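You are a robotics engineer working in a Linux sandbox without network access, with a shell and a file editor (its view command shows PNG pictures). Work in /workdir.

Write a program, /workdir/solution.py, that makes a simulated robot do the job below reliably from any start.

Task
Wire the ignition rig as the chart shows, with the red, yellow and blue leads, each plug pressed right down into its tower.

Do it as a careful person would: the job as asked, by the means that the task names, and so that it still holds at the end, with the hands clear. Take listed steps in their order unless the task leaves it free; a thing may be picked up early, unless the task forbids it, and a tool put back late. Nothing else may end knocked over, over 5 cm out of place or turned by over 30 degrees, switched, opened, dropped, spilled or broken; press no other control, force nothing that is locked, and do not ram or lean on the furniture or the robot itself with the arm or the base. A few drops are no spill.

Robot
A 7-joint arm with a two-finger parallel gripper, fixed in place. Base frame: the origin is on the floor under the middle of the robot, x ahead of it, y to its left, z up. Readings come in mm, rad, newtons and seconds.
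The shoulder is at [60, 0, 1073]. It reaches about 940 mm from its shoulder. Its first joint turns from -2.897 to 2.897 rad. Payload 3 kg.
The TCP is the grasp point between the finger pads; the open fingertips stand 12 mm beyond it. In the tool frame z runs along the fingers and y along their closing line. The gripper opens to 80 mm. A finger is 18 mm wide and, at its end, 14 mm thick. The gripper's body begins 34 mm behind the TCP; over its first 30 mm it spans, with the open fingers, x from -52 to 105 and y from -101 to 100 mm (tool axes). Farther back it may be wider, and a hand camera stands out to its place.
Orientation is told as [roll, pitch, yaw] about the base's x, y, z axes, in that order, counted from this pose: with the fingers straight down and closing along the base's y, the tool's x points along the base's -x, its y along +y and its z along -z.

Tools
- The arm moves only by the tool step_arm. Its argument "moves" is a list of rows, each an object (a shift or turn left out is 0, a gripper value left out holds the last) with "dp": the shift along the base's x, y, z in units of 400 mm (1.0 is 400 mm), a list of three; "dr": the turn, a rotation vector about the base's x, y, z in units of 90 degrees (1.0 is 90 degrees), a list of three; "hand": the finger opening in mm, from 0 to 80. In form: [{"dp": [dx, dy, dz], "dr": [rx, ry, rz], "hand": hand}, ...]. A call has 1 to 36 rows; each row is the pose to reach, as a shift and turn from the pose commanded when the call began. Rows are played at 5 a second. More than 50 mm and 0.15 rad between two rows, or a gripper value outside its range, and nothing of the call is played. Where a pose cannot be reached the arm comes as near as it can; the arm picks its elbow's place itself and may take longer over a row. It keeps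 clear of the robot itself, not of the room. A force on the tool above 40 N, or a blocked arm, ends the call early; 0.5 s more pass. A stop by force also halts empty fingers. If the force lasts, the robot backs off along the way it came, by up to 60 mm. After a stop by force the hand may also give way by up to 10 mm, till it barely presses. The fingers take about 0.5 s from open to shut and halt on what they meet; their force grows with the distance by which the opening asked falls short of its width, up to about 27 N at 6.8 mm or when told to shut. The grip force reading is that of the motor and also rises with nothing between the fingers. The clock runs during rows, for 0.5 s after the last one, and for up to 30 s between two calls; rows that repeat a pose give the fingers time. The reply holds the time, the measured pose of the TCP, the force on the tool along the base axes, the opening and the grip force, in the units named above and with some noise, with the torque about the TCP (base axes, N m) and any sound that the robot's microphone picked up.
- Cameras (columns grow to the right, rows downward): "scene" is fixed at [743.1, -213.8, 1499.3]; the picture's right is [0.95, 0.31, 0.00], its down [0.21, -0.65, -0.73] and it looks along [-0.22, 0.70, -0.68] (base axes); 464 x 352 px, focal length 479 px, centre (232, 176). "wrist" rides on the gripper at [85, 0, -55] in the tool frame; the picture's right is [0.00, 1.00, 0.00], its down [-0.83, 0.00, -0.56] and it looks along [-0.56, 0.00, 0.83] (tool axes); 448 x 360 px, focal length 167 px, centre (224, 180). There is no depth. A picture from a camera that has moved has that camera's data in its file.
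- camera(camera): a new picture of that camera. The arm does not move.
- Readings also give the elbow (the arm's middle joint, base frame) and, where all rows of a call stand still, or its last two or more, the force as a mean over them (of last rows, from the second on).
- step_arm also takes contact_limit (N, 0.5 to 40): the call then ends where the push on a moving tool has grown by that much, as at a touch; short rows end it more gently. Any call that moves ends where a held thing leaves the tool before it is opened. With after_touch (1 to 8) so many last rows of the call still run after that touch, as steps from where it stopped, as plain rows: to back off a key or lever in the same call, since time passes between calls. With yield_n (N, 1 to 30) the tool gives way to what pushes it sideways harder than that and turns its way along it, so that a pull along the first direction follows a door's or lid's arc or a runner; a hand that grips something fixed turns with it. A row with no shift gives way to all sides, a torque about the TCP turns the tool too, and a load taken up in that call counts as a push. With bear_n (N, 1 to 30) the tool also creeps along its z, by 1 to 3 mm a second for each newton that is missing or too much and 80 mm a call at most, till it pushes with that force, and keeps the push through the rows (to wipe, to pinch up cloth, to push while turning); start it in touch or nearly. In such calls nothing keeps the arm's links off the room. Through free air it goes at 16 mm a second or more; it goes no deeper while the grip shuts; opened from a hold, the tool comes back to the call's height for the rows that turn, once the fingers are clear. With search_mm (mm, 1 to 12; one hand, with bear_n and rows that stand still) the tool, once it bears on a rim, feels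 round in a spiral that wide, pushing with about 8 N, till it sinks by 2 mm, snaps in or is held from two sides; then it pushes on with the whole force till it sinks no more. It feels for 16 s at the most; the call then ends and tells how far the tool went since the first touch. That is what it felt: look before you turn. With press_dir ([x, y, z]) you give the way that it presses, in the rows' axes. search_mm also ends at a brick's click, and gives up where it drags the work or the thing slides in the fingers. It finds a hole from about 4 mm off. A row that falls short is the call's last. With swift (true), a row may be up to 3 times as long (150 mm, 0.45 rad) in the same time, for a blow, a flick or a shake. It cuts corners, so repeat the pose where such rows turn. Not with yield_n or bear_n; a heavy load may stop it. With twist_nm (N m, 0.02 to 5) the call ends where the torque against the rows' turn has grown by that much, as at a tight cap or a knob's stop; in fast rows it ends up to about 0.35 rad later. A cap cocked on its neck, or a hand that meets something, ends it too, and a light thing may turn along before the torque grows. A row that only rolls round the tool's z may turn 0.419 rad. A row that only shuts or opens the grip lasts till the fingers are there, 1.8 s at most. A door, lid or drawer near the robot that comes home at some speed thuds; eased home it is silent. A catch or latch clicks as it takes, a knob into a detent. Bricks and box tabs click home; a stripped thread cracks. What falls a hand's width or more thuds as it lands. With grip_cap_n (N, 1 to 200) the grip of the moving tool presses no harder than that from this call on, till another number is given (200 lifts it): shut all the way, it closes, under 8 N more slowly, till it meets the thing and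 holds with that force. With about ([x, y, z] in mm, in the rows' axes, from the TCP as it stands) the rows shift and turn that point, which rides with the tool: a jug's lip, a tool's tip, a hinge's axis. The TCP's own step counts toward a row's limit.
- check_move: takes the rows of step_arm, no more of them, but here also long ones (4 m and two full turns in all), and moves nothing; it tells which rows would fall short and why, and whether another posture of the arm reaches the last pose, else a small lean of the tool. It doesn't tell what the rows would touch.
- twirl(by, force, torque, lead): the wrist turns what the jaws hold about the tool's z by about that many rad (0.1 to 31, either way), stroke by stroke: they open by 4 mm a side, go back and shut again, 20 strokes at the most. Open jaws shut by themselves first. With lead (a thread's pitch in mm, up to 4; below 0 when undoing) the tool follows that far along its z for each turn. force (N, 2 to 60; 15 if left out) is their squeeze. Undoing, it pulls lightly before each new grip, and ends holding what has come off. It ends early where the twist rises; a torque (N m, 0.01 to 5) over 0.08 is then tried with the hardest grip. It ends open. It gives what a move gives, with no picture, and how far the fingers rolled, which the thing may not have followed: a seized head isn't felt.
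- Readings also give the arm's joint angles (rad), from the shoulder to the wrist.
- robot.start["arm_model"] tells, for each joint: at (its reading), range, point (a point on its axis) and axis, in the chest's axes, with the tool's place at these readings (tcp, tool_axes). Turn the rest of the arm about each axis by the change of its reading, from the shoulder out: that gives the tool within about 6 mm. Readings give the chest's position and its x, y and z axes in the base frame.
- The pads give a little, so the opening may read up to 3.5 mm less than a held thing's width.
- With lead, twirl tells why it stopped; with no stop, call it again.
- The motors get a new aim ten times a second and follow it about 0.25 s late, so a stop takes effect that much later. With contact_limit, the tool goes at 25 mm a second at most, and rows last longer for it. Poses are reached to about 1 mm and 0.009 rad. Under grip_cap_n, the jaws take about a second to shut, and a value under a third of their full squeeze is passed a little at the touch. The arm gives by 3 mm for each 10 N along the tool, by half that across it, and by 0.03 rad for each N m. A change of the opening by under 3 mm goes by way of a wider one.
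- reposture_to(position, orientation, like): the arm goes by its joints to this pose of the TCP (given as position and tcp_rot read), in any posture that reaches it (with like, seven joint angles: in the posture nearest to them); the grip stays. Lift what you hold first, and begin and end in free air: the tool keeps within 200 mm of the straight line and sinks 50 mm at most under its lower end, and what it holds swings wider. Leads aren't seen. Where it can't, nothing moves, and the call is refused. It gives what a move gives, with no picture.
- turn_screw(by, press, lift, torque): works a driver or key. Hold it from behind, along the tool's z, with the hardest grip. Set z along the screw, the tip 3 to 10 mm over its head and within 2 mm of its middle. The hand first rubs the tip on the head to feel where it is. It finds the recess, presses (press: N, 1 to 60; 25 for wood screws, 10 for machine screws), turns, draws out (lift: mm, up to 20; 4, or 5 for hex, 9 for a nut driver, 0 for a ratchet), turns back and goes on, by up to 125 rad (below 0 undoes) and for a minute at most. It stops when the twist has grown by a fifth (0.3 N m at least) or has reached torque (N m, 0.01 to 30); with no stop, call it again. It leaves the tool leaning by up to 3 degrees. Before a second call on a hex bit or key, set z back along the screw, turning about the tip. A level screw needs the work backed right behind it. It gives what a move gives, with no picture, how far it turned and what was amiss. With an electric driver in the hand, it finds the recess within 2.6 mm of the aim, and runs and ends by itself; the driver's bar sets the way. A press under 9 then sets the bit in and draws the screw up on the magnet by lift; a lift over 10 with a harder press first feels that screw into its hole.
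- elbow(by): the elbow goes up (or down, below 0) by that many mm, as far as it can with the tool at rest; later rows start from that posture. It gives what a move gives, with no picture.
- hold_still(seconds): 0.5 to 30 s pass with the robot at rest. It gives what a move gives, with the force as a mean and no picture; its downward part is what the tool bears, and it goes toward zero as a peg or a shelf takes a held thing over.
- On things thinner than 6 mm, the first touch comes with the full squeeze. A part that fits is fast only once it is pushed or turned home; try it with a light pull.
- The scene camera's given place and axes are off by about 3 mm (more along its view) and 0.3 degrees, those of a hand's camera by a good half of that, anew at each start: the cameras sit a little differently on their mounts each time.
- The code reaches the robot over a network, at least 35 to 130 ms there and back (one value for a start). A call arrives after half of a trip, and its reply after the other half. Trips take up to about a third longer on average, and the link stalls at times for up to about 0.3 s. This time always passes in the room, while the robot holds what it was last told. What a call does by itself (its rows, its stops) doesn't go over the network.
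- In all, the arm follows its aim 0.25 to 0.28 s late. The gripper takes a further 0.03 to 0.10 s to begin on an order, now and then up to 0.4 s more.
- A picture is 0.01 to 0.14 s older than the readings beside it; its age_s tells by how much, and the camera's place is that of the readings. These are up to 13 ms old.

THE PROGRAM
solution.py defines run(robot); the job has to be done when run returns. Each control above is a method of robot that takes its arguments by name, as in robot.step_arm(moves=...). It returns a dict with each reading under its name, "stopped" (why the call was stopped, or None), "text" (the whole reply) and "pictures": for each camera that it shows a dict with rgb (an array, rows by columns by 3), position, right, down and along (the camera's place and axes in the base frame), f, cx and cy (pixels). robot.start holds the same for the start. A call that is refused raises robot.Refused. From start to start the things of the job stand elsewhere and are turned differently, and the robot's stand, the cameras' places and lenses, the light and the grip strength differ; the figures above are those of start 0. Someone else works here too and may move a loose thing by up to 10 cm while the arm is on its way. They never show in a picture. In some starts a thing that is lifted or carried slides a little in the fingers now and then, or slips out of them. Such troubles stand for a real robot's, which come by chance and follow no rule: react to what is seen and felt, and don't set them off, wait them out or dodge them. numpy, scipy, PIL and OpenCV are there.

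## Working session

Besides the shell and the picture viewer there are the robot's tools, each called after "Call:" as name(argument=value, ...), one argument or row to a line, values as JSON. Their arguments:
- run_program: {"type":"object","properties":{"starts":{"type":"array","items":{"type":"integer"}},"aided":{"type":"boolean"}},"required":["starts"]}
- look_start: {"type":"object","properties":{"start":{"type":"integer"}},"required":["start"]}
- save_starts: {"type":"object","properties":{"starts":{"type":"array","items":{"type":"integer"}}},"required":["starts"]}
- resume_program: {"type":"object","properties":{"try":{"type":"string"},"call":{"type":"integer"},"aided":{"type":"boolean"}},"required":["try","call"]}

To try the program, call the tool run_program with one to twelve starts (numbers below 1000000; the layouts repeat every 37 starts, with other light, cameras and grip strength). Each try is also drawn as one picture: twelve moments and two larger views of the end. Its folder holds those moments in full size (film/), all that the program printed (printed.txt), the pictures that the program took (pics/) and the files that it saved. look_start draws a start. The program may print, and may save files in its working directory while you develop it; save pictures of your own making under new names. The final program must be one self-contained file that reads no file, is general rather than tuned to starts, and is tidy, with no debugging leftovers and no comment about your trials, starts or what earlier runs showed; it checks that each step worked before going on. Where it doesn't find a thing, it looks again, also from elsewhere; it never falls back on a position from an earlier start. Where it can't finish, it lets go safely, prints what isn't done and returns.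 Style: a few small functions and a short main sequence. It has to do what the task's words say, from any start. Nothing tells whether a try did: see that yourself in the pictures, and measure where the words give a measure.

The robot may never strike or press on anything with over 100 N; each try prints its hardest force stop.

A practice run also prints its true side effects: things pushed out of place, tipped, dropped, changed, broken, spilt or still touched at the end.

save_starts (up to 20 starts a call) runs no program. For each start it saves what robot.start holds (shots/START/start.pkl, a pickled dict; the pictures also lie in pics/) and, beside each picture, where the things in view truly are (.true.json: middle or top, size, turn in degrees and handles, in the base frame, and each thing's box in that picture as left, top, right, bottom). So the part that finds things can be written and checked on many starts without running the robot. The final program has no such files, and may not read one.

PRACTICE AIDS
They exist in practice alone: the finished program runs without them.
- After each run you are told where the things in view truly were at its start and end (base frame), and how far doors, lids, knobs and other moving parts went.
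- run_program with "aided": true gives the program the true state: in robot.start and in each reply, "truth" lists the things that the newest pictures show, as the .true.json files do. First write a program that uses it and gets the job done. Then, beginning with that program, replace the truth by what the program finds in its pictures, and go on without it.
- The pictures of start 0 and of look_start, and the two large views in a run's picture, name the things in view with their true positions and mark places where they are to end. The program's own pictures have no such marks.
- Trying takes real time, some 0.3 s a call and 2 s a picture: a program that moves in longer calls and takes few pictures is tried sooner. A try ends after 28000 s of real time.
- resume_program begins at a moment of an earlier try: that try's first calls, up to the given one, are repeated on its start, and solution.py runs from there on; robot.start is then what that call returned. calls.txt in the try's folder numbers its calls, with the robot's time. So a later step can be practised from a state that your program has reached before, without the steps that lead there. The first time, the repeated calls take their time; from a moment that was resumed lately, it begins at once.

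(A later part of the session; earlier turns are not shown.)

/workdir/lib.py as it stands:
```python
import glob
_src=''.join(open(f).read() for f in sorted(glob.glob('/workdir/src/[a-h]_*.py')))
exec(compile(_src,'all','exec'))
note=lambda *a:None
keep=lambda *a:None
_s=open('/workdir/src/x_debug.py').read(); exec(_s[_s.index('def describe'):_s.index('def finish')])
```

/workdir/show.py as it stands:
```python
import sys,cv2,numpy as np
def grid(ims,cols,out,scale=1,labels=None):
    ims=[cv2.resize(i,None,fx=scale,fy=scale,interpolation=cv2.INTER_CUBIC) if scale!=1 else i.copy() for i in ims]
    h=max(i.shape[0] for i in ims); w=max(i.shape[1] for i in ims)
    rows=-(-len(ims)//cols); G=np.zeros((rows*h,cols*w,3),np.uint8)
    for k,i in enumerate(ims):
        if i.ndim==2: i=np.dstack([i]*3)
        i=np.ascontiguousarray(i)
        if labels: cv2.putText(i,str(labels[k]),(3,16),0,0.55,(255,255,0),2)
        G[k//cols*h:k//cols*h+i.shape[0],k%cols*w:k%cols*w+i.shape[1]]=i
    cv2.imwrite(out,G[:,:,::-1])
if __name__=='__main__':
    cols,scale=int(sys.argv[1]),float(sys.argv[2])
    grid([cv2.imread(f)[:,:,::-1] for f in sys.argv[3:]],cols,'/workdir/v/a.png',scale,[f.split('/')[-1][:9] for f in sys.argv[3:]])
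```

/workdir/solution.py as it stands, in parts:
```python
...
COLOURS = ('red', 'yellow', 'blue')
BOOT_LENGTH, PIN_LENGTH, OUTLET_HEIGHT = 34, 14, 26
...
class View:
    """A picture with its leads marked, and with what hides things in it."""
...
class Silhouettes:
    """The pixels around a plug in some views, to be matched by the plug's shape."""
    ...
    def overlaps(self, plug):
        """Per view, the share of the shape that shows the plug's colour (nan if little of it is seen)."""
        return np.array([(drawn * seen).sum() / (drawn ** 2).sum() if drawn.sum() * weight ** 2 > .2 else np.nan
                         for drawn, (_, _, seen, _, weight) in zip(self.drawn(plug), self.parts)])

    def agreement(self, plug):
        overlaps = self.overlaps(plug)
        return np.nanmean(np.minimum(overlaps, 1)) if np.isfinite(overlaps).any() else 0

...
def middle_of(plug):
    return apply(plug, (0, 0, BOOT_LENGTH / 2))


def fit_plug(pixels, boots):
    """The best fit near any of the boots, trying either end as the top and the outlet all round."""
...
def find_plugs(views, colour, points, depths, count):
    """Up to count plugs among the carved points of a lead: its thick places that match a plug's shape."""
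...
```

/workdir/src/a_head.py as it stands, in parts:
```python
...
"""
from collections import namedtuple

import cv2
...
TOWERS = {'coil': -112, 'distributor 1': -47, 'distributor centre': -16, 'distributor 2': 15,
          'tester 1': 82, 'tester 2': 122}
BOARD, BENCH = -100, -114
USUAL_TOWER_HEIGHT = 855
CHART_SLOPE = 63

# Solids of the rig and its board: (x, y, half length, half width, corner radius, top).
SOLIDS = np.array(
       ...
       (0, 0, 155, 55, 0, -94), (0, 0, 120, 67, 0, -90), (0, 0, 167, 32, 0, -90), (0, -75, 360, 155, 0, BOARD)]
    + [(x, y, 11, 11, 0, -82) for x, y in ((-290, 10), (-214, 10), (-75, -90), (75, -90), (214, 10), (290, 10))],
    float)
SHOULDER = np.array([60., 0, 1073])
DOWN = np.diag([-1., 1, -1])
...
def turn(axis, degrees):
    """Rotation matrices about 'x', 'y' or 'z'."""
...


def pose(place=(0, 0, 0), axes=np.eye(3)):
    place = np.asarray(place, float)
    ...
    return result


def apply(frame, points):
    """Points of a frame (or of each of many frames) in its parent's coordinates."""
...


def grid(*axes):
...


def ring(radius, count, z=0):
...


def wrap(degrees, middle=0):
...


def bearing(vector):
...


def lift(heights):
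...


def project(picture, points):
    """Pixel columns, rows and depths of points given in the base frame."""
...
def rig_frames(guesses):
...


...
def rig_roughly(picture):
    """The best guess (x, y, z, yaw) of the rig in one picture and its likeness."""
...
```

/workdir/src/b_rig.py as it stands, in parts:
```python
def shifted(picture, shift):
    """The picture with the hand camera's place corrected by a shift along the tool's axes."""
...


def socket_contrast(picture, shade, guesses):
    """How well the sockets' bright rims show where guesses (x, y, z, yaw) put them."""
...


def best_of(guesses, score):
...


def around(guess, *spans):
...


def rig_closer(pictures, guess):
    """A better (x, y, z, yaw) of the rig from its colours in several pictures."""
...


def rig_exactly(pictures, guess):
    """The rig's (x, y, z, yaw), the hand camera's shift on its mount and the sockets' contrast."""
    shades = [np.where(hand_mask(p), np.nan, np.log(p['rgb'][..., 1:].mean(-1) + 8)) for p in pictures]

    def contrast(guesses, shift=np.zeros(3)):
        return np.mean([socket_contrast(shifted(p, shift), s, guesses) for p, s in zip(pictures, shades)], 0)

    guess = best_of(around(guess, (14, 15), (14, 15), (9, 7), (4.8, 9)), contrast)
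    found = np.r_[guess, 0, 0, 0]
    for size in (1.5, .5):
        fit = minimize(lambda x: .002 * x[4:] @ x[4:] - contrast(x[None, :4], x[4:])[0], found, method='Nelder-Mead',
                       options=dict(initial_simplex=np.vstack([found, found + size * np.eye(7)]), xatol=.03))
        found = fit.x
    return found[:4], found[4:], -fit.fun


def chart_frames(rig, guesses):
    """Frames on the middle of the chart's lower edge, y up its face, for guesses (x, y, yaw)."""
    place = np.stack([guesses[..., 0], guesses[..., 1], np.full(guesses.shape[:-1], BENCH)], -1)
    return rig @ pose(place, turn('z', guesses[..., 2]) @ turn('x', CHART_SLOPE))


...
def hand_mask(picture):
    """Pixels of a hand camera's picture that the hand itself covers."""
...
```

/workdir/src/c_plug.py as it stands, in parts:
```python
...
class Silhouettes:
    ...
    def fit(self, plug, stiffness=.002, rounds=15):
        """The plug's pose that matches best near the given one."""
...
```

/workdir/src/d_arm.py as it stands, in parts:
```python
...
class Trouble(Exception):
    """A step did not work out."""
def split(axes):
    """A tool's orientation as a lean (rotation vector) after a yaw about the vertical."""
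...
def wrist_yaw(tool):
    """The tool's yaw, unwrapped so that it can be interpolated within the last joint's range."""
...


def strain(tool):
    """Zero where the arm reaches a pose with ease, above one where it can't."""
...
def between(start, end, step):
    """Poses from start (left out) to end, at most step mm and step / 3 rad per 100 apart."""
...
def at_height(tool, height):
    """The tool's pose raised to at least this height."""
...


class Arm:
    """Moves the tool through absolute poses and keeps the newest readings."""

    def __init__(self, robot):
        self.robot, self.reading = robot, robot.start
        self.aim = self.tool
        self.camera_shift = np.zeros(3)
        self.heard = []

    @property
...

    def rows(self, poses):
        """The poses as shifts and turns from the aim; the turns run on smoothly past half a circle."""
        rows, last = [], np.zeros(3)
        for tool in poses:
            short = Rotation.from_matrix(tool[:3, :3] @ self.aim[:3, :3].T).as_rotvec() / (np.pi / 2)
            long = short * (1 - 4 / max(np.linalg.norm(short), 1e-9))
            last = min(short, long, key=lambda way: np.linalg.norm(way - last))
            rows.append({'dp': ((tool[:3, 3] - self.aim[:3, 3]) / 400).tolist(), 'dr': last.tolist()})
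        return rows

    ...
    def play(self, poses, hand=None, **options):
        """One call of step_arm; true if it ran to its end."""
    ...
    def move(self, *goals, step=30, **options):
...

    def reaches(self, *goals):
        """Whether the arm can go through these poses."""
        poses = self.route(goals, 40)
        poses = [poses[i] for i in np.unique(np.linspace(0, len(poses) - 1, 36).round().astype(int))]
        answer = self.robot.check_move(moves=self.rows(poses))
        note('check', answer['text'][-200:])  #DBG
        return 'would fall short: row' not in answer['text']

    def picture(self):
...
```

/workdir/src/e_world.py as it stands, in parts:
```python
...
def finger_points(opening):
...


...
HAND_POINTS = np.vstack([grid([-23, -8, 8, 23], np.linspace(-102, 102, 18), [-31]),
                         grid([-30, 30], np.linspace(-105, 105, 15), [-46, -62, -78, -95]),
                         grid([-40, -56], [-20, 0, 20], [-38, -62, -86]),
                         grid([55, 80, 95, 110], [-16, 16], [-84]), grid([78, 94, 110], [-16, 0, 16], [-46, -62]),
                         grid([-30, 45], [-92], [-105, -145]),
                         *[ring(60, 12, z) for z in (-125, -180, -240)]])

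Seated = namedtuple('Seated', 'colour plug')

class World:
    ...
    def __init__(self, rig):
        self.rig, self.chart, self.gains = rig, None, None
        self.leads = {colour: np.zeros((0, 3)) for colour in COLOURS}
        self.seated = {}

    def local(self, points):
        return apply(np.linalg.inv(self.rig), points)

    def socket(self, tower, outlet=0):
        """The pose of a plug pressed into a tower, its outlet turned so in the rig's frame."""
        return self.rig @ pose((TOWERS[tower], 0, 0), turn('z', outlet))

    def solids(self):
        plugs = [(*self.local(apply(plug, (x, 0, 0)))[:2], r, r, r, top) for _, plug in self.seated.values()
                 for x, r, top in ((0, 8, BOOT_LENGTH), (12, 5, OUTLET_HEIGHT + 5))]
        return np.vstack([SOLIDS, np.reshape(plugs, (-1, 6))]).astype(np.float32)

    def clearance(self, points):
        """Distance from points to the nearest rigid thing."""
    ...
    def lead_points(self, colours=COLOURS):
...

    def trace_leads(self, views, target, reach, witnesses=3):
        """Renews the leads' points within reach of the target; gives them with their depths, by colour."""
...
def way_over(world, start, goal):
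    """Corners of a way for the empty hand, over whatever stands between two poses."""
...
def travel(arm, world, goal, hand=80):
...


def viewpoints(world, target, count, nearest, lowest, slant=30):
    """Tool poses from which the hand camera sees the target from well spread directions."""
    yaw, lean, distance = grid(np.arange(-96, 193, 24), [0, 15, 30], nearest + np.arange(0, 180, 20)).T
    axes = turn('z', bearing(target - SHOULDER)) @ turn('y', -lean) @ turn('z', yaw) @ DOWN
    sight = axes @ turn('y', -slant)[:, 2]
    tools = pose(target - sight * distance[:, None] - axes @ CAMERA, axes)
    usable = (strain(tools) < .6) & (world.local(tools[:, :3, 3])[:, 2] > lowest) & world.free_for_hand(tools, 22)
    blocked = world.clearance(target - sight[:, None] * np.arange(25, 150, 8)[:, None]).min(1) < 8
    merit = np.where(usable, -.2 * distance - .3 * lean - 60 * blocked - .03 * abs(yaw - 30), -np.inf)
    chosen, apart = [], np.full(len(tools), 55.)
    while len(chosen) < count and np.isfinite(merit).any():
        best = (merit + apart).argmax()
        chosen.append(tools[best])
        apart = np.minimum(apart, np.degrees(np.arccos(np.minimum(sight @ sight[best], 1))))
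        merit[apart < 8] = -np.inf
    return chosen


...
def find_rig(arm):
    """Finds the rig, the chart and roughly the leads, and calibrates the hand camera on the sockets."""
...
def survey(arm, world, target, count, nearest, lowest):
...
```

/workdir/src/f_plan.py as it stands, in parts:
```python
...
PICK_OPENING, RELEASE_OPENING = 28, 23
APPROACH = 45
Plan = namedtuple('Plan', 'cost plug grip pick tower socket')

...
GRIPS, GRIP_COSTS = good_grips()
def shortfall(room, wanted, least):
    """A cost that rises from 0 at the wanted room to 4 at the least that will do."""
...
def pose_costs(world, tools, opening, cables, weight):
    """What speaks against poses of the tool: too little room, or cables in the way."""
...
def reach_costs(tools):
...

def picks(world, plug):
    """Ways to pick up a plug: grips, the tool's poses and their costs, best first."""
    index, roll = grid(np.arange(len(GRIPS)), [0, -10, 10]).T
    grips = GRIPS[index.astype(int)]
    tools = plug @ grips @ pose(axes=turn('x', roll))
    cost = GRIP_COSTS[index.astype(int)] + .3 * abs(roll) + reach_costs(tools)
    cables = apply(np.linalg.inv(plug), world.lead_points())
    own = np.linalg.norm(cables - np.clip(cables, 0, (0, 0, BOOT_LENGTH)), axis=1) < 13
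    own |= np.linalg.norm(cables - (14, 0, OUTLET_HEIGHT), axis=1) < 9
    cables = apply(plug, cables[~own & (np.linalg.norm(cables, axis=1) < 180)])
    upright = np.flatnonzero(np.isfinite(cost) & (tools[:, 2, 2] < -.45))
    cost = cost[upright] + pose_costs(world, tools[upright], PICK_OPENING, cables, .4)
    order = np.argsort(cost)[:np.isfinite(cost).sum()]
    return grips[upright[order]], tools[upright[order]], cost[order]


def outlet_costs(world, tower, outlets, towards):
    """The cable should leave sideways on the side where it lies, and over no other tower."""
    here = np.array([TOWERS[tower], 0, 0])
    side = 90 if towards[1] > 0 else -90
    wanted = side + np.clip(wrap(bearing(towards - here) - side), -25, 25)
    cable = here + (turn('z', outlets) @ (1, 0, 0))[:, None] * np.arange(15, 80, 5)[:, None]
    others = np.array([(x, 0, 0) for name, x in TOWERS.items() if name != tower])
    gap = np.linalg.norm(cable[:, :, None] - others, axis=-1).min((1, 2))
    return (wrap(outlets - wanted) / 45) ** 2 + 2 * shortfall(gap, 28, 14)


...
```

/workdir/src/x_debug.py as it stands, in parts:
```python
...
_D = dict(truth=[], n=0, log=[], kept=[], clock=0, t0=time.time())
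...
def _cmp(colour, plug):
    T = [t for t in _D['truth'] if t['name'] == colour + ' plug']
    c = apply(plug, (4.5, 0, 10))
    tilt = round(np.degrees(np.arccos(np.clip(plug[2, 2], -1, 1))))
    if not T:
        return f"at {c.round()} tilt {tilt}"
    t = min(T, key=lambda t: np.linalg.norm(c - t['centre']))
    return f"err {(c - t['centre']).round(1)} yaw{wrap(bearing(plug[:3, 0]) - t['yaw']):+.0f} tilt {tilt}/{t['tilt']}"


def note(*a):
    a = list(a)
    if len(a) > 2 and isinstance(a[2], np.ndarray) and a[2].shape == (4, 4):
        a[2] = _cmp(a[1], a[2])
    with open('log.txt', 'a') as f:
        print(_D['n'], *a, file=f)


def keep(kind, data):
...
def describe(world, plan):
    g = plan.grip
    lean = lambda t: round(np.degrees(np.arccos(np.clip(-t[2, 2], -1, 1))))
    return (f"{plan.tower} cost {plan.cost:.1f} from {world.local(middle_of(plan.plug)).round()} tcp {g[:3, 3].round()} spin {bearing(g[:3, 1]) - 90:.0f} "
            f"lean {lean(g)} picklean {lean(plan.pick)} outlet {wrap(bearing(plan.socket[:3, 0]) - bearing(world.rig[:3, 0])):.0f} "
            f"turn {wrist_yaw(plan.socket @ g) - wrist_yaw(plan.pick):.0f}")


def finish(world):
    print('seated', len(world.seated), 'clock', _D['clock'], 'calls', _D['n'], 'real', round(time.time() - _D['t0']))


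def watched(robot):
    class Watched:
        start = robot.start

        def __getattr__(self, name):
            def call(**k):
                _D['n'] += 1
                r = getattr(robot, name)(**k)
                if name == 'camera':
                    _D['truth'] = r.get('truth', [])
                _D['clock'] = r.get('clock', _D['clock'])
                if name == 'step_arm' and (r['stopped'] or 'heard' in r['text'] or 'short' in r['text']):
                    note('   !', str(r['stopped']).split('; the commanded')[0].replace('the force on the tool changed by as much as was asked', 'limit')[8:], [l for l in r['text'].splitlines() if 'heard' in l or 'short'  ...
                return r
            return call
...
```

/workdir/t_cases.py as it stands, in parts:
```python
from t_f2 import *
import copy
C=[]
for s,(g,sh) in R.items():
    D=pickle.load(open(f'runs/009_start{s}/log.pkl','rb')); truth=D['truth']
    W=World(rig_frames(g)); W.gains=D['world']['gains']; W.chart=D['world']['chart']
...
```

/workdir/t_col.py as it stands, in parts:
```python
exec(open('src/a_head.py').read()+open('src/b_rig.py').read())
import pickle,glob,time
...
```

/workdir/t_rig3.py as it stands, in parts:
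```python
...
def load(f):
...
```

```bash
cd /workdir; cat > t_rig4.py <<'E'
from t_rig3 import *
s=24
fs=sorted(glob.glob(f'runs/011_start{s}/pics/*wrist.png'))[1:7]; print(fs)
P=[load(f) for f in fs]; sc=load(f'runs/011_start{s}/pics/001_scene.png')
tr=np.array([524,323,854.5,-49]); e=lambda g:np.r_[g[:3]-tr[:3],wrap(g[3]-tr[3])]
g,l=rig_roughly(sc); print(e(g),l)
g2=rig_closer(P[:2]+[sc],g); print(e(g2))
g3,sh,c=rig_exactly(P[2:],g2); print(e(g3),sh,c)
g3,sh,c=rig_exactly(P[2:],tr*1.); print(e(g3),sh,c)
shades = [np.where(hand_mask(p), np.nan, np.log(p['rgb'][..., 1:].mean(-1) + 8)) for p in P[2:]]
for p,s in zip(P[2:],shades):
    G=around(tr*1.,(6,25),(6,25),(0,1),(2,5)); v=socket_contrast(p,s,G); print(e(G[v.argmax()]),v.max().round(2))
E
python3 t_rig4.py; head -3 runs/011_start24/log.txt
```

```text
['runs/011_start24/pics/004_wrist.png', 'runs/011_start24/pics/008_wrist.png', 'runs/011_start24/pics/012_wrist.png', 'runs/011_start24/pics/015_wrist.png', 'runs/011_start24/pics/019_wrist.png', 'runs/011_start24/pics/023_wrist.png']
[0.7 5.1 0.5 0. ] 0.8034225
[0.7 5.1 0.5 0. ]
[-1.5 -2.4 -2.7 -0.1] [0.4 0.1 0.3] 0.21952744566582857
[-2.1  5.2 -1.9  0.2] [-0.9  0.8 -0.8] 0.22763811078238172
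[1. 2. 0. 0.] 0.34
[1. 4. 0. 0.] 0.47
[-2.5  3.5  0.   0. ] 0.42
[-1.5 -1.5  0.   0. ] 0.42
19 rig [522.5 320.6 851.8 310.9] [0.4 0.1 0.3] 0.8 0.22
43 cand red err [-1.8  1.  -0.7] yaw-2 tilt 6/6 [0.82 0.91 0.92 0.85] 5.1
43 options [10.4]
```

```bash
cd /workdir; cat >> t_rig4.py <<'E'
from show import grid as G
ims=[]
for p in P[2:]:
    R=rig_frames(tr*1.); u,v,d=project(p,apply(R,(5,0,0))); s=3.2
    M=np.array([[s,0,-(u*s-500)],[0,s,-(v*s-300)]])
    im=cv2.warpAffine(p['rgb'],M,(1000,600),flags=cv2.INTER_CUBIC)
    for x in TOWERS.values():
        q=np.stack(project(p,apply(R,ring(5,16)+(x,0,0)))[:2],1)@M[:,:2].T+M[:,2]
        cv2.polylines(im,[q.round().astype(np.int32)],True,(0,255,0),1,cv2.LINE_AA)
    ims.append(im); print(p['position'],p.get('age_s'),p['f'])
G(ims,2,'v/a.png',.8)
E
python3 t_rig4.py | tail -4; head -26 runs/011_start24/calls.txt | tr '\n' ';'
```

```text
[490.3 353.8 983.8] 0.033 167.2
[434.4 287.4 947.7] 0.039 167.2
[503.1 293.1 983.7] 0.021 167.2
[561.4 345.1 983.9] 0.03 167.2
1 0.0 s camera;2 1.3 s step_arm;3 4.1 s step_arm;4 4.1 s camera;5 5.0 s step_arm;6 8.5 s step_arm;7 8.6 s camera;8 10.0 s step_arm;9 14.5 s step_arm;10 14.6 s camera;11 15.3 s step_arm;12 18.9 s step_arm;13 19.0 s camera;14 19.8 s step_arm;15 23.3 s step_arm;16 23.4 s camera;17 24.1 s step_arm;18 29.5 s step_arm;19 29.6 s camera;20 35.5 s step_arm;21 38.7 s step_arm;22 38.8 s camera;23 39.5 s step_arm;24 42.9 s step_arm;25 43.0 s camera;26 43.8 s step_arm;
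```

View /workdir/v/a.png

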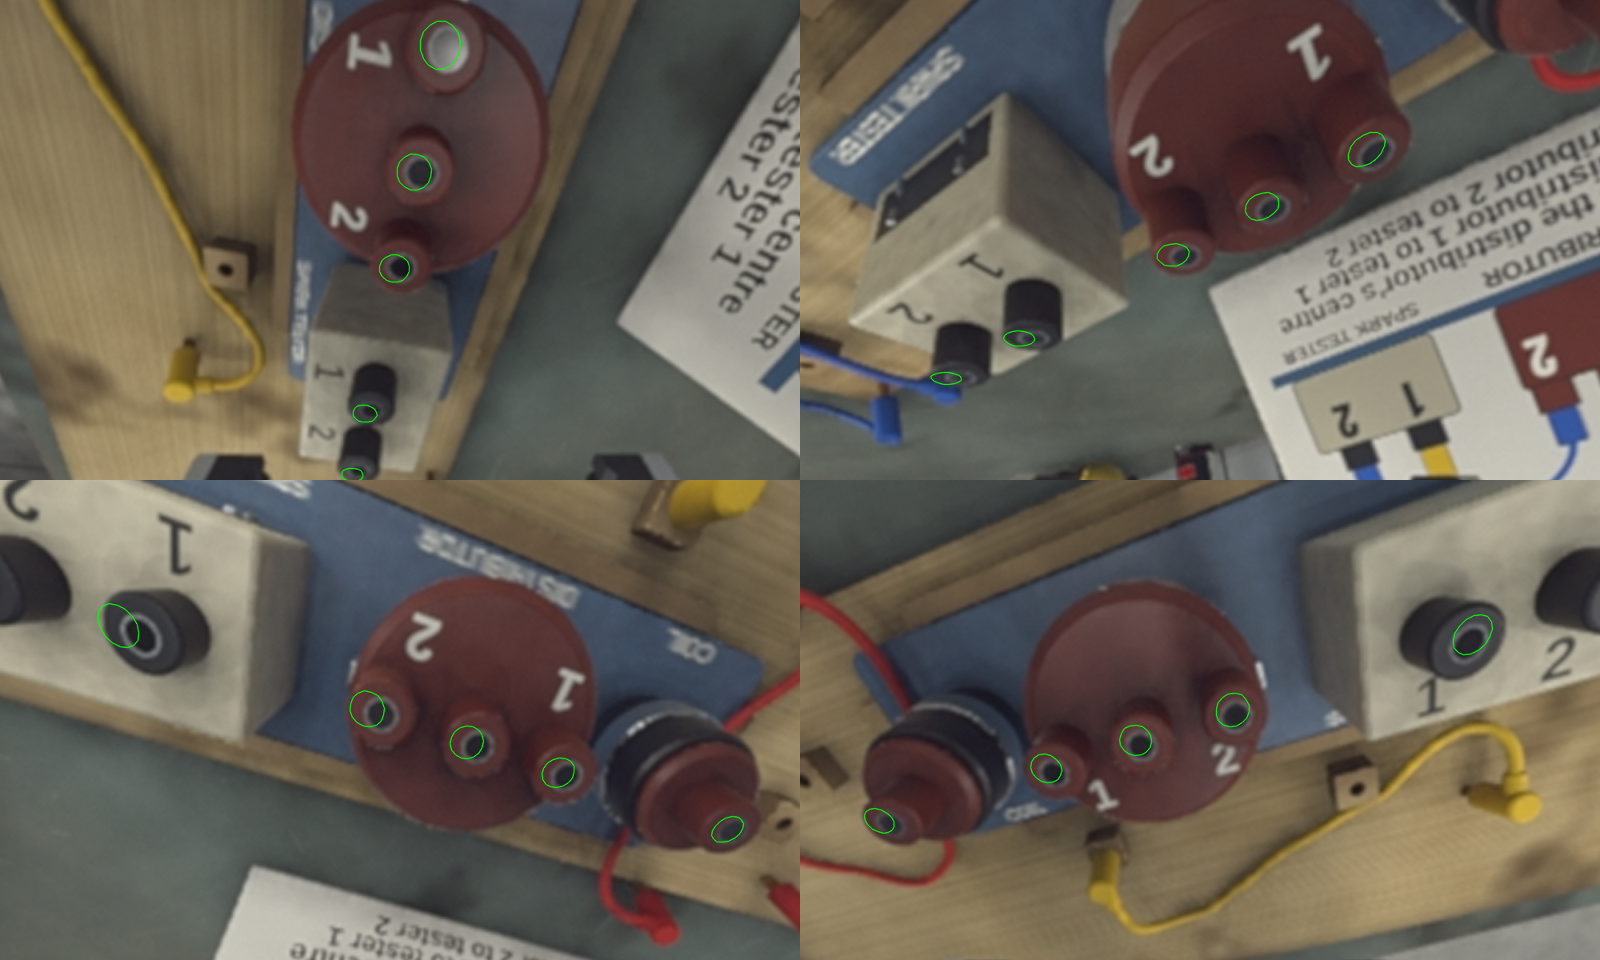

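```bash
cd /workdir; cat > t_rig5.py <<'E'
from t_rig3 import *
s=24
fs=sorted(glob.glob(f'runs/011_start{s}/pics/*wrist.png'))[1:7]
P=[load(f) for f in fs][2:]
tr=np.array([524,323,854.5,-49]); e=lambda g:np.r_[g[:3]-tr[:3],wrap(g[3]-tr[3])]
shades = [np.where(hand_mask(p), np.nan, np.log(p['rgb'][..., 1:].mean(-1) + 8)) for p in P]
def contrast(guesses, shift=np.zeros(3)):
    return np.mean([socket_contrast(shifted(p, shift), s, guesses) for p, s in zip(P, shades)], 0)
from scipy.optimize import differential_evolution
for seed in range(3):
    r=differential_evolution(lambda x:-contrast((tr+x[:4])[None],x[4:])[0],[(-4,4),(-4,4),(-8,8),(-1.5,1.5),(-5,5),(-5,5),(-6,6)],seed=seed,maxiter=60,popsize=12,polish=False)
    print(r.x.round(1),r.fun)
E
python3 t_rig5.py; for f in runs/01[01]_start*/log.txt; do head -1 $f; done
```

```text
[-1.1  0.6  0.4  0.2  2.2 -2.5 -3.1] -0.639831029803956
[-1.1  0.6  0.4  0.1  2.2 -2.5 -3.1] -0.6412585724300615
[-1.   0.6  0.1  0.1  2.1 -2.5 -2.6] -0.639376687744876
19 rig [398.7 436.3 854.2 318.6] [-0.5  0.6 -1.4] 0.85 0.73
19 rig [535.6 377.9 854.6 319.4] [-1.4  0.   0.9] 0.86 0.7
19 rig [522.7 320.4 851.5 311. ] [0.6 0.2 0.5] 0.8 0.22
19 rig [438.  468.9 854.9 315. ] [ 0.6  0.3 -2. ] 0.77 0.71
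19 rig [526.3 473.8 854.3 315.7] [ 0.4  1.5 -0. ] 0.85 0.71
19 rig [596.7 488.9 854.6 319.9] [0.  0.8 2.4] 0.89 0.61
19 rig [398.6 436.3 854.3 318.7] [-0.4  0.6 -1.6] 0.85 0.73
19 rig [535.7 377.9 854.7 319.4] [-1.4  0.1  0.9] 0.86 0.69
19 rig [522.5 320.6 851.8 310.9] [0.4 0.1 0.3] 0.8 0.22
19 rig [438.  469.  854.9 315.1] [ 0.7  0.2 -2. ] 0.77 0.71
19 rig [526.3 473.8 854.4 315.7] [ 0.4  1.5 -0.1] 0.85 0.73
19 rig [596.6 488.9 854.5 319.9] [0.1 0.8 2.5] 0.89 0.61
```

```bash
cd /workdir; cp -r src src_old1; grep -ho "! in row [0-9]*: [^[]*" runs/0*/log.txt | sed 's/in row [0-9]*//' | sort | uniq -c | sort -rn | head; grep -ho "heard[^']*" runs/0*/log.txt | sort | uniq -c
python3 - <<'E'
import re
p='src/b_rig.py'; s=open(p).read()
old=s[s.index("    guess = best_of(around(guess, (14, 15)"):s.index("def chart_frames")]
new='''    def fit_from(shift):
        found = np.r_[best_of(around(guess, (14, 15), (14, 15), (9, 7), (4.8, 9)), lambda g: contrast(g, shift)), shift]
        for size in (1.5, .5):
            simplex = np.vstack([found, found + size * np.eye(7)])
            found = minimize(lambda x: .001 * x[4:] @ x[4:] - contrast(x[None, :4], x[4:])[0], found,
                             method='Nelder-Mead', options=dict(initial_simplex=simplex, xatol=.03)).x
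        return found[:4], found[4:], contrast(found[None, :4], found[4:])[0]

    return max(map(fit_from, np.vstack([(0, 0, 0), ring(3, 6)])), key=lambda fit: fit[2])


'''
s=s.replace(old,new); open(p,'w').write(s)
E
time python3 t_rig4.py | head -4
```

```text
     30 ! : limit 
     25 ! : it sank and bears again, or is held from two sides 
      1 ! : the held thing left the tool 
     38 heard: snap
['runs/011_start24/pics/004_wrist.png', 'runs/011_start24/pics/008_wrist.png', 'runs/011_start24/pics/012_wrist.png', 'runs/011_start24/pics/015_wrist.png', 'runs/011_start24/pics/019_wrist.png', 'runs/011_start24/pics/023_wrist.png']
[0.7 5.1 0.5 0. ] 0.8034225
[0.7 5.1 0.5 0. ]
[-1.   0.6  0.1  0.1] [ 2.2 -2.5 -2.7] 0.6413886232379817
real	0m24.727s
user	0m24.357s
sys	0m0.388s
```

```bash
cd /workdir; python3 - <<'E'
p='src/d_arm.py'; s=open(p).read()
s=s.replace('''class Arm:
''','''def within_reach(tool):
    """The tool's pose, drawn in towards the shoulder as far as the arm needs."""
    inward = (SHOULDER - tool[:3, 3]) * (1, 1, 0)
    tools = pose(np.outer(np.linspace(0, .4, 25), inward)) @ tool
    return tools[np.maximum(strain(tools), .1).argmin()]


class Arm:
''')
s=s.replace('''    def rows(self, poses):''','''    def has_heard(self, sound):
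        """Whether the sound came since this was last asked."""
        heard = any(sound in line for line in self.heard)
        self.heard = [line for line in self.heard if sound not in line]
        return heard

    def rows(self, poses):''')
s=s.replace('''    def reaches(self, *goals):''','''    def set_fingers(self, opening):
        self.aim = self.tool
        self.play([self.aim] * 2, hand=opening)
        self.aim = self.tool

    def unwind(self):
        """Brings the arm back into its plain posture, with the tool high in free air."""
        azimuth = np.radians(bearing(self.tool[:3, 3] - SHOULDER))
        joints = [azimuth, .3, 0, 1.8, 0, 1.2, azimuth - np.radians(wrist_yaw(self.tool))]
        with suppress(self.robot.Refused):
            self.reading = self.robot.reposture_to(position=list(self.reading['position']),
                                                   orientation=list(self.reading['tcp_rot']), like=joints)
        self.aim = self.tool

    def reaches(self, *goals):''')
s=s.replace('''        answer = self.robot.check_move(moves=self.rows(poses))
        note('check', answer['text'][-200:])  #DBG
        return 'would fall short: row' not in answer['text']
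''','''        with suppress(self.robot.Refused):
            answer = self.robot.check_move(moves=self.rows(poses))
            note('check', answer['text'][-200:]) if 'would fall short: row' in answer['text'] else None  #DBG
            return 'would fall short: row' not in answer['text']
        return False
''')
open(p,'w').write(s)

p='src/a_head.py'; s=open(p).read()
s=s.replace("from collections import namedtuple\n","import copy\nfrom collections import namedtuple\nfrom contextlib import suppress\n")
open(p,'w').write(s)

p='src/e_world.py'; s=open(p).read()
s=s.replace("Seated = namedtuple('Seated', 'colour plug')","# A plug in a tower; it is final once it is right down and its cable is out of the way.\nSeated = namedtuple('Seated', 'colour plug final')")
s=s.replace('''        self.seated = {}

''','''        self.seated = {}
        self.failed_picks = []
        self.chance = np.random.default_rng(0)

    def without(self, tower):
        """The same world with this tower empty."""
        world = copy.copy(self)
        world.seated = {name: seated for name, seated in self.seated.items() if name != tower}
        return world

''')
s=s.replace('''    def solids(self):
''','''    def outlet(self, plug):
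        return bearing(plug[:3, 0] @ self.rig[:3, :3])

    def is_stuck_in(self, plug):
        """Whether the plug's pin is in a tower or in a holder block."""
        return self.clearance(apply(plug, (0, 0, -7))) < -1.5

    def solids(self):
''')
s=s.replace("for _, plug in self.seated.values()","for _, plug, _ in self.seated.values()")
s=s.replace('''def viewpoints(''','''def withdraw(arm, world):
    """Takes the open hand high up before the rig, and unwinds the arm there if it has drifted."""
    place = apply(world.rig, (0, -130, 240))
    travel(arm, world, within_reach(pose(place, turn('z', bearing(place - SHOULDER) + 30) @ DOWN)))
    note('joints', np.round(arm.reading['joint angles'], 1))  #DBG
    if abs(arm.reading['joint angles'][2]) > .5:
        arm.unwind()
        note('unwound', np.round(arm.reading['joint angles'], 1))  #DBG


def viewpoints(''')
open(p,'w').write(s)

p='src/f_plan.py'; s=open(p).read()
s=s.replace("Plan = namedtuple('Plan', 'cost plug grip pick tower socket')",
"""# A plug that is to go to a tower: from a tower (source) or not, with a spot for the lead's other end or none.
Job = namedtuple('Job', 'surcharge colour plug source tower spot')
Plan = namedtuple('Plan', 'cost job grip pick socket')""")
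s=s.replace("grid(np.arange(len(GRIPS)), [0, -10, 10]).T","grid(np.arange(len(GRIPS)), [0] if world.is_stuck_in(plug) else [0, -10, 10]).T")
s=s.replace('''    cables = apply(np.linalg.inv(plug), world.lead_points())
''','''    for failed in world.failed_picks:
        cost += 8 * alike(tools, failed)
    cables = apply(np.linalg.inv(plug), world.lead_points())
''')
s=s.replace('''def picks(world, plug):''','''def alike(tools, other):
    """Whether poses lie within 25 mm and 25 degrees of another."""
    return ((np.linalg.norm(tools[..., :3, 3] - other[:3, 3], axis=-1) < 25)
            & ((tools[..., :3, :3] * other[:3, :3]).sum((-1, -2)) > 1 + 2 * np.cos(np.radians(25))))


def picks(world, plug):''')
s=s[:s.index("def outlet_costs")]+'''def hindrance(world, tower, outlets):
    """How much a cable that leaves a tower in these directions will be in the way of the plugs still to come."""
    free = [(x - TOWERS[tower], 0, 0) for name, x in TOWERS.items() if name != tower and name not in world.seated]
    if not free:
        return 0 * outlets
    cable = (turn('z', outlets) @ (1, 0, 0))[..., None, None, :] * np.arange(15, 80, 5)[:, None, None]
    gap = np.linalg.norm(cable - free, axis=-1).min((-1, -2))
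    return np.where(wrap(outlets, -90) > 0, np.inf, 2 * shortfall(gap, 28, 17))


def outlet_costs(world, job, outlets):
    """The cable should leave to the front; at an outer tower that can be put right afterwards."""
    wanted = -90 if job.spot is None else bearing(job.spot - (TOWERS[job.tower], 0, 0))
    cost = (wrap(outlets - wanted) / 50) ** 2 + hindrance(world, job.tower, outlets)
    return cost if job.source or 'distributor' in job.tower else np.minimum(cost, 9)


def winding_costs(world, job, outlets, turns):
    """A plug turned the wrong way round on its way puts a twist in the cable."""
    lead, start = world.local(world.leads[job.colour]), world.local(middle_of(job.plug))
    distance = np.linalg.norm(lead - start, axis=1)
    if job.spot is not None or distance.max(initial=0) < 100 or distance.min() > 40:
        return 0
    near, far = lead[distance < 90].mean(0), lead[distance > 90].mean(0) - (0, 60, 0)
    bend = wrap(outlets - turns - bearing(near - start)) + wrap(bearing(near - start) - bearing(far - start))
    swing = wrap(bearing(far - (TOWERS[job.tower], 0, 0)) - bearing(far - start))
    return (np.maximum(abs(bend + turns - swing) - 90, 0) / 70) ** 2


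def plans(world, job):
    """Distinct ways to do a job, about the best first."""
    world = world.without(job.source)
    grips, tools, pick_costs = picks(world, job.plug)
    if not len(grips):
        return
    outlets = np.arange(0, 360, 10.)
    sockets = world.socket(job.tower, outlets)
    places = (sockets @ grips[:, None]).reshape(-1, 4, 4)
    turns = wrist_yaw(places).reshape(len(grips), -1) - wrist_yaw(tools)[:, None]
    cost = pick_costs[:, None] + outlet_costs(world, job, outlets) + winding_costs(world, job, outlets, turns)
    cost = job.surcharge + cost.ravel() + reach_costs(places)
    order = np.argsort(cost)[:np.isfinite(cost).sum()]
    cables = world.lead_points([colour for colour in COLOURS if colour != job.colour])
    cables = cables[world.local(cables)[:, 2] > -30]
    given = []
    for part in np.split(order, range(1500, len(order), 1500))[:8]:
        total = cost[part] + pose_costs(world, lift(6) @ places[part], RELEASE_OPENING, cables, .04)
        total += shortfall(world.room(places[part], HAND_POINTS), 6, 0)
        total += 2 * (world.room(places[part], finger_points(16)) < .5)
        for k in np.argsort(total)[:np.isfinite(total).sum()]:
            i, j = divmod(part[k], len(outlets))
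            if not any(alike(tools[i], pick) and alike(places[part[k]], place) for pick, place in given):
                given.append((tools[i], places[part[k]]))
                yield Plan(total[k], job, grips[i], tools[i], sockets[j])


def free_spot(world, colour, near):
    """A place on the board (rig frame) before the rig, close to the given one, with little around it."""
    spots = grid(np.arange(-280, 281, 15), np.arange(-175, -110, 15), [BOARD + 15])
    others = world.local(world.lead_points([c for c in COLOURS if c != colour]))
    things = np.vstack([others[others[:, 2] < -40], BLOCKS, grid(np.arange(-160, 161, 20), [-60], [BOARD])])
    room = cKDTree(things[:, :2]).query(spots[:, :2])[0]
    near = near + world.chance.uniform(-25, 25, 2)
    return spots[(np.minimum(room, 75) - .35 * np.linalg.norm(spots[:, :2] - near, axis=1)).argmax()]


def jobs(world, colour, towers, loose, patience):
    """What could be done next for a lead.

    The crowded distributor is best served from a plug that already stands upright in the lead's outer
    tower. On the way there the lead is lifted till it hangs, and its other end is laid before the rig.
    """
    inner, outer = sorted(towers, key=lambda tower: 'distributor' not in tower)
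    held = [tower for tower in (inner, outer) if tower in world.seated]
    spot = free_spot(world, colour, np.array([1.5 * TOWERS[outer], -160]))
    stuck = [plug for plug in loose if world.is_stuck_in(plug)]
    for plug in loose:
        hanging = not held and all(other is plug for other in stuck)
        if inner not in held:
            yield Job(0, colour, plug, None, inner, spot if hanging else None)
        if outer not in held:
            yield Job(0 if held else 10, colour, plug, None, outer, None)
    for tower in held:
        _, plug, final = world.seated[tower]
        if len(held) == 1:
            yield Job(patience if tower == inner else 6, colour, plug, tower, inner, None if stuck else spot)
        elif not final:
            yield Job(0, colour, plug, tower, tower, None)
'''
open(p,'w').write(s)

p='src/a_head.py'; s=open(p).read()
s=s.replace("CHART_SLOPE = 63\n","CHART_SLOPE = 63\nBLOCKS = np.array([(side * x, y, -82) for x, y in ((290, 10), (214, 10), (75, -90)) for side in (-1, 1)])\n")
s=s.replace("[(x, y, 11, 11, 0, -82) for x, y in ((-290, 10), (-214, 10), (-75, -90), (75, -90), (214, 10), (290, 10))]","[(x, y, 11, 11, 0, top) for x, y, top in BLOCKS]")
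open(p,'w').write(s)
E
cat > src/g_act.py <<'E'


# ---------------------------------------------------------------- handling a plug

PLUG_POINTS = np.vstack([ring(8, 6, z) for z in (0, BOOT_LENGTH)] + [(0, 0, -PIN_LENGTH)])
HANGING_HEIGHT, LANDING_HEIGHT = 360, 150


def load_points(grip):
    """Points on the fingers and on the plug that they hold (tool frame)."""
    return np.vstack([finger_points(16), apply(np.linalg.inv(grip), PLUG_POINTS)])


def is_clear(world, grip, corners):
    poses = np.array([tool for ends in zip(corners, corners[1:]) for tool in between(*ends, 10)])
    return world.room(poses, HAND_POINTS).min() > 12 and world.room(poses, load_points(grip)).min() > 8


def raised(world, grip, tools, lowest):
    """The poses, raised until the hand can carry a plug between them."""
    for height in lowest + np.arange(0, 150, 10):
        corners = [at_height(tool, height) for tool in tools]
        if is_clear(world, grip, corners):
            break
    return corners


def carry_way(world, plan):
    """Corners of the way from the pick to above the tower, coming in from the front."""
    place, job = plan.socket @ plan.grip, plan.job
    start = world.local(plan.pick[:3, 3])
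    lane = pose(-world.rig[:3, 1] * np.clip(-start[1], 30, 70)) @ place
    if job.spot is None:
        return raised(world, plan.grip, [plan.pick, lane, place], place[2, 3] + 35)
    x, y, _ = world.local(np.vstack([world.leads[job.colour], plan.pick[:3, 3]])).mean(0)
    airy = [within_reach(pose(apply(world.rig, point), tool[:3, :3])) for point, tool in (
        ((x, min(y, start[1]), HANGING_HEIGHT), plan.pick),
        ((*job.spot[:2], HANGING_HEIGHT), place), ((*job.spot[:2], LANDING_HEIGHT), place))]
    return [at_height(plan.pick, place[2, 3] + 50), *airy, *raised(world, plan.grip, [lane, place], place[2, 3] + 35)]


def reachable(arm, world, plan):
    before = plan.pick @ lift(-APPROACH)
    free = world.without(plan.job.source)
    way = carry_way(free, plan)
    return is_clear(free, plan.grip, way) and arm.reaches(*way_over(world, arm.aim, before), plan.pick, *way,
                                                          plan.socket @ plan.grip)


def let_go(arm, opening=PICK_OPENING):
    arm.set_fingers(opening)
    arm.move(arm.aim @ lift(-APPROACH), step=8)


def holds_boot(arm):
    return 13 < arm.reading['gripper_width'] < 18


def pick_up(arm, world, plan):
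    """Grips the plug and lifts it a little; gives the tool's pose in the plug's frame."""
    job = plan.job
    travel(arm, world, plan.pick @ lift(-APPROACH), PICK_OPENING)
    pixels = Silhouettes([View(arm.picture(), world.rig, world.gains)], job.colour, middle_of(job.plug))
    note('pre', job.colour, job.plug, round(pixels.agreement(job.plug), 2))  #DBG
    if pixels.agreement(job.plug) < .7:
        raise Trouble('the plug is not where it was seen')
    arm.move(plan.pick @ lift(-25), step=10)
    arm.move(plan.pick, step=5, contact_limit=8)
    if np.linalg.norm(arm.tool[:3, 3] - plan.pick[:3, 3]) > 4:
        note('touch', (np.linalg.inv(plan.pick) @ arm.tool)[:3, 3].round(1))  #DBG
        let_go(arm)
        raise Trouble('the fingers met something beside the plug')
    arm.set_fingers(0)
    note('shut', arm.reading['gripper_width'], (np.linalg.inv(plan.pick) @ arm.tool)[:3, 3].round(1))  #DBG
    grip = plan.grip @ pose((np.linalg.inv(plan.pick) @ arm.tool)[:3, 3] * (1, 0, 1))
    if holds_boot(arm):
        world.seated.pop(job.source, None)
        lifted = arm.move(lift(22) @ arm.aim, step=4, contact_limit=28 if world.is_stuck_in(job.plug) else 10)
        arm.has_heard('pop')
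        if lifted and holds_boot(arm):
            return grip
    let_go(arm)
    raise Trouble('the plug did not come with the fingers')


def lay_down(arm, world, plan):
    """Puts the held plug on a free place of the board nearby."""
    spot = free_spot(world, plan.job.colour, world.local(arm.tool[:3, 3])[:2])
    tools = lift(np.arange(-10, 120, 2)) @ pose(apply(world.rig, spot), plan.pick[:3, :3])
    low = tools[np.argmax(world.room(tools, np.vstack([HAND_POINTS, load_points(plan.grip)])) > 3)]
    if holds_boot(arm):
        arm.move(*raised(world, plan.grip, [arm.aim, low], arm.aim[2, 3]), low, step=15, contact_limit=8)
    let_go(arm)


def insert(arm, socket, grip):
    """Feels the held plug into a tower and presses; gives how far it then stands above its seat."""
    above = lift(PIN_LENGTH + 8) @ socket
    tip = apply(np.linalg.inv(grip), (0, 0, -PIN_LENGTH))
    arm.move(above @ grip, step=8, contact_limit=8)
    start = pose(apply(above @ grip, tip) - apply(arm.tool, tip)) @ arm.aim
    arm.picture()  #DBG
    note('hold', _D['colour'], arm.tool @ np.linalg.inv(grip), arm.reading['gripper_width'])  #DBG
    arm.has_heard('snap')

    def state(what):  #DBG
        note(what, (np.linalg.inv(socket) @ arm.tool @ np.linalg.inv(grip))[:3, 3].round(1), np.round(arm.reading['wrist_force']))  #DBG

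    arm.move(start, lift(-PIN_LENGTH - 10) @ start, step=3, contact_limit=5)
    state('touch')  #DBG
    arm.play([arm.aim] * 6, bear_n=22, search_mm=6, press_dir=[0, 0, -1])
    state('search')  #DBG
    return apply(arm.tool, tip)[2] + PIN_LENGTH - socket[2, 3]


def press_down(arm, world, tower):
    """Presses on a tower's plug with the shut fingers, and notes whether it stands right down."""
    top = world.socket(tower)[:3, 3] + (0, 0, BOOT_LENGTH + 12)
    tools = pose(top, turn('z', bearing(top - SHOULDER) + np.arange(-60, 151, 15)) @ DOWN)
    tool = tools[np.argmax(np.minimum(world.room(tools, HAND_POINTS), 30) - reach_costs(tools)
                           - .02 * abs(wrist_yaw(tools) - wrist_yaw(arm.aim)))]
    travel(arm, world, lift(30) @ tool, 0)
    touched = not arm.move(lift(-5) @ tool, step=3, contact_limit=6)
    if touched:
        arm.play([arm.aim] * 10, bear_n=24, press_dir=[0, 0, -1])
    height = arm.tool[2, 3] - top[2]
    note('thumb', tower, touched, round(height, 1), np.round(arm.reading['wrist_force']))  #DBG
    arm.move(lift(50) @ tool, step=10)
    if not touched:
        del world.seated[tower]
    elif abs(height) > 2:
        world.seated[tower] = world.seated[tower]._replace(final=False)


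def transfer(arm, world, plan):
    """Takes a plug to its tower and presses it in."""
    job = plan.job
    _D['colour'] = job.colour  #DBG
    world.failed_picks.append(plan.pick)
    grip = pick_up(arm, world, plan)
    carried = arm.move(*carry_way(world, plan), step=15, contact_limit=8) and holds_boot(arm)
    height = insert(arm, plan.socket, grip) if carried else np.inf
    snapped = carried and arm.has_heard('snap')
    if not snapped and height > PIN_LENGTH - 5:
        lay_down(arm, world, plan)
        raise Trouble('the plug did not go in' if carried else 'the lead caught on something or slipped out')
    let_go(arm, RELEASE_OPENING)
    world.failed_picks.pop()
    tidy = np.isfinite(hindrance(world, job.tower, world.outlet(plan.socket)))
    world.seated[job.tower] = Seated(job.colour, plan.socket, bool(tidy))
    other_end = world.leads[job.colour].mean(0) if job.spot is None else apply(world.rig, job.spot)
    world.leads[job.colour] = np.linspace(apply(plan.socket, (30, 0, OUTLET_HEIGHT)), other_end, 100)
    if not snapped:
        press_down(arm, world, job.tower)
E
cat > src/h_main.py <<'E'


# ---------------------------------------------------------------- the job

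WIRING = {'red': ('distributor centre', 'coil'), 'yellow': ('distributor 1', 'tester 1'), 'blue': ('distributor 2', 'tester 2')}
STEPS_PER_LEAD = 10


def places_to_look(world, colour):
    for _ in range(2):
        if len(world.leads[colour]):
            points = world.local(world.leads[colour])
            yield (*np.percentile(points[:, :2], (10, 90), axis=0).mean(0), BOARD + 20)
    if not any(seated.colour == colour for seated in world.seated.values()):
        yield from ((x, y, BOARD + 20) for x, y in ((-250, 0), (0, -130), (250, 0), (0, 80)))


def locate(arm, world, colour, towers):
    """The loose plugs of a lead and the views that show them; notes plugs found standing in its towers."""
    wanted = sum(tower not in world.seated for tower in towers)
    plugs, views = [], []
    for place in places_to_look(world, colour):
        target = apply(world.rig, place)
        views = survey(arm, world, target, 4, 260, 100)
        points, depths = world.trace_leads(views, target, 250)[colour]
        loose = world.clearance(points) > 6
        plugs = find_plugs(views, colour, points[loose], depths[loose], wanted)
        if plugs or not wanted:
            break
    for tower in towers:
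        for plug in [p for p in plugs if np.linalg.norm(p[:3, 3] - world.socket(tower)[:3, 3]) < 9 and p[2, 2] > .9]:
            world.seated[tower] = Seated(colour, plug, False)
            plugs = [p for p in plugs if p is not plug]
    return plugs, views


def look_closely(arm, world, job, views):
    """The job with its plug's pose measured from near by."""
    close = survey(arm, world, middle_of(job.plug), 3, 150, -60)
    pixels = Silhouettes(views + close, job.colour, middle_of(job.plug))
    plug = fit_plug(pixels, [job.plug])
    note('close', job.colour, plug, pixels.overlaps(plug).round(2))  #DBG
    if pixels.agreement(plug) < .8:
        world.seated.pop(job.source, None)
        raise Trouble('the plug is not where it was seen')
    if job.source and np.linalg.norm(plug[:3, 3] - world.socket(job.source)[:3, 3]) < 3:
        plug = world.socket(job.source, world.outlet(plug))
    return job._replace(plug=plug)


def advance(arm, world, colour, towers, patience):
    """Does the most promising job for a lead."""
    loose, views = locate(arm, world, colour, towers)
    keep('state', dict(world=world.__dict__, loose=loose, colour=colour))  #DBG
    options = [next(plans(world, job), None) for job in jobs(world, colour, towers, loose, patience)]
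    note('options', [None if plan is None else (plan.job.tower[-3:], round(float(plan.cost), 1)) for plan in options])  #DBG
    for best in sorted(filter(None, options), key=lambda plan: plan.cost):
        job = look_closely(arm, world, best.job, views)
        for plan in islice(plans(world, job), 20):
            if plan.cost < best.cost + 15 and reachable(arm, world, plan):
                note('plan', describe(world, plan))  #DBG
                return transfer(arm, world, plan)
    raise Trouble(f'no {colour} plug can be taken')


def inspect(arm, world):
    """Forgets the plugs that the hand camera does not see in their towers."""
    views = survey(arm, world, world.rig[:3, 3], 4, 200, 90)
    for tower, (colour, plug, _) in list(world.seated.items()):
        pixels = Silhouettes(views, colour, middle_of(plug))
        seen = fit_plug(pixels, [plug])
        note('inspect', colour, seen, round(pixels.agreement(seen), 2), (middle_of(seen) - middle_of(plug)).round(1))  #DBG
        if pixels.agreement(seen) < .75 or np.linalg.norm(middle_of(seen) - middle_of(plug)) > 4:
            del world.seated[tower]


def open_towers(world, towers):
    return [tower for tower in towers if tower not in world.seated or not world.seated[tower].final]


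def wire(arm, world, colour, towers):
    """Works on a lead until both its plugs are in."""
    for step in range(STEPS_PER_LEAD):
        if not open_towers(world, towers):
            return
        try:
            withdraw(arm, world)
            advance(arm, world, colour, towers, 22 + 3 * step)
            if arm.has_heard('pop'):
                for tower in list(world.seated):
                    press_down(arm, world, tower)
        except Trouble as trouble:
            note('TROUBLE', trouble)  #DBG
            print(f'{colour} lead: {trouble}')


def run(robot):
    robot = watched(robot)  #DBG
    arm = Arm(robot)
    world = find_rig(arm)
    for _ in range(1):
        for colour, towers in WIRING.items():
            wire(arm, world, colour, towers)
        inspect(arm, world)
    withdraw(arm, world)
    for tower in open_towers(world, TOWERS):
        print(f'Not done: the plug for {tower} is not seated.')
    finish(world)  #DBG
E
sed -i 's/^from contextlib import suppress/from contextlib import suppress\nfrom itertools import islice/' src/a_head.py
python3 - <<'E'
p='/workdir/src/x_debug.py'; s=open(p).read()
s=s.replace('''f"{plan.tower} cost {plan.cost:.1f} from {world.local(middle_of(plan.plug)).round()} tcp''','''f"{plan.job.colour} {plan.job.source}->{plan.job.tower} spot {None if plan.job.spot is None else plan.job.spot[:2]} cost {plan.cost:.1f} from {world.local(middle_of(plan.job.plug)).round()} tcp''')
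s=s.replace("        start = robot.start\n","        start = robot.start\n        Refused = robot.Refused\n")
s=s.replace('''    return f"err {(c - t['centre']).round(1)}''','''    return f"at {apply(np.linalg.inv(_D['rig']), c).round()} out {bearing(plug[:3, 0] @ _D['rig'][:3, :3]):.0f} axis {bearing(plug[:3, 2] @ _D['rig'][:3, :3]):.0f} err {(c - t['centre']).round(1)}''')
s=s.replace('''        return f"at {c.round()} tilt {tilt}"''','''        return f"at {apply(np.linalg.inv(_D['rig']), c).round()} tilt {tilt}"''')
s=s.replace('''    a = list(a)
''','''    a = list(a)
    if a[0] == 'rig':
        _D['rig'] = rig_frames(a[1])
''')
s=s.replace("""print('seated', len(world.seated), 'clock'""","""print('seated', len(world.seated), 'clock'""")
open(p,'w').write(s)
E
./build.sh; python3 -m pyflakes solution.py 2>/dev/null | head; cat t_plan.py | head -30
```

```text
1262 solution.py
from dbg import *
for s,col,plug,d in pickle.load(open('cases.pkl','rb')):
    W=World(d['rig']); W.__dict__.update(d); W.seated={k:Seated(*v) for k,v in W.seated.items()}
    p=next(plans(W,col,plug,WIRING[col][0]),None)
    if p and p.cost<10: continue
    p2=next(plans(W,col,plug,WIRING[col][1]),None)
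    T=plug@GRIPS; up=T[:,2,2]<-.45; st=strain(T)<1; f=W.room(T,finger_points(28))>1; h=W.room(T,HAND_POINTS)>2
    ch=W.chart; W.chart=None; h2=W.room(T,HAND_POINTS)>2; W.chart=ch
    L=np.linalg.inv(W.rig)@plug
    print(s,col[:3],middle_of(L).round(),'z',L[:3,2].round(1),'x',L[:3,0].round(1),'dist',round(np.linalg.norm(plug[:2,3]-SHOULDER[:2])),'up',up.sum(),'st',(up&st).sum(),'f',(up&f).sum(),'h',(up&h).sum(),'nochart',(up&h2).sum(),'fh',(up&f&h).sum(),'picks',len(picks(W,plug)[0]),[None if q is None else round(q.cost,1) for q in (p,p2)])
```

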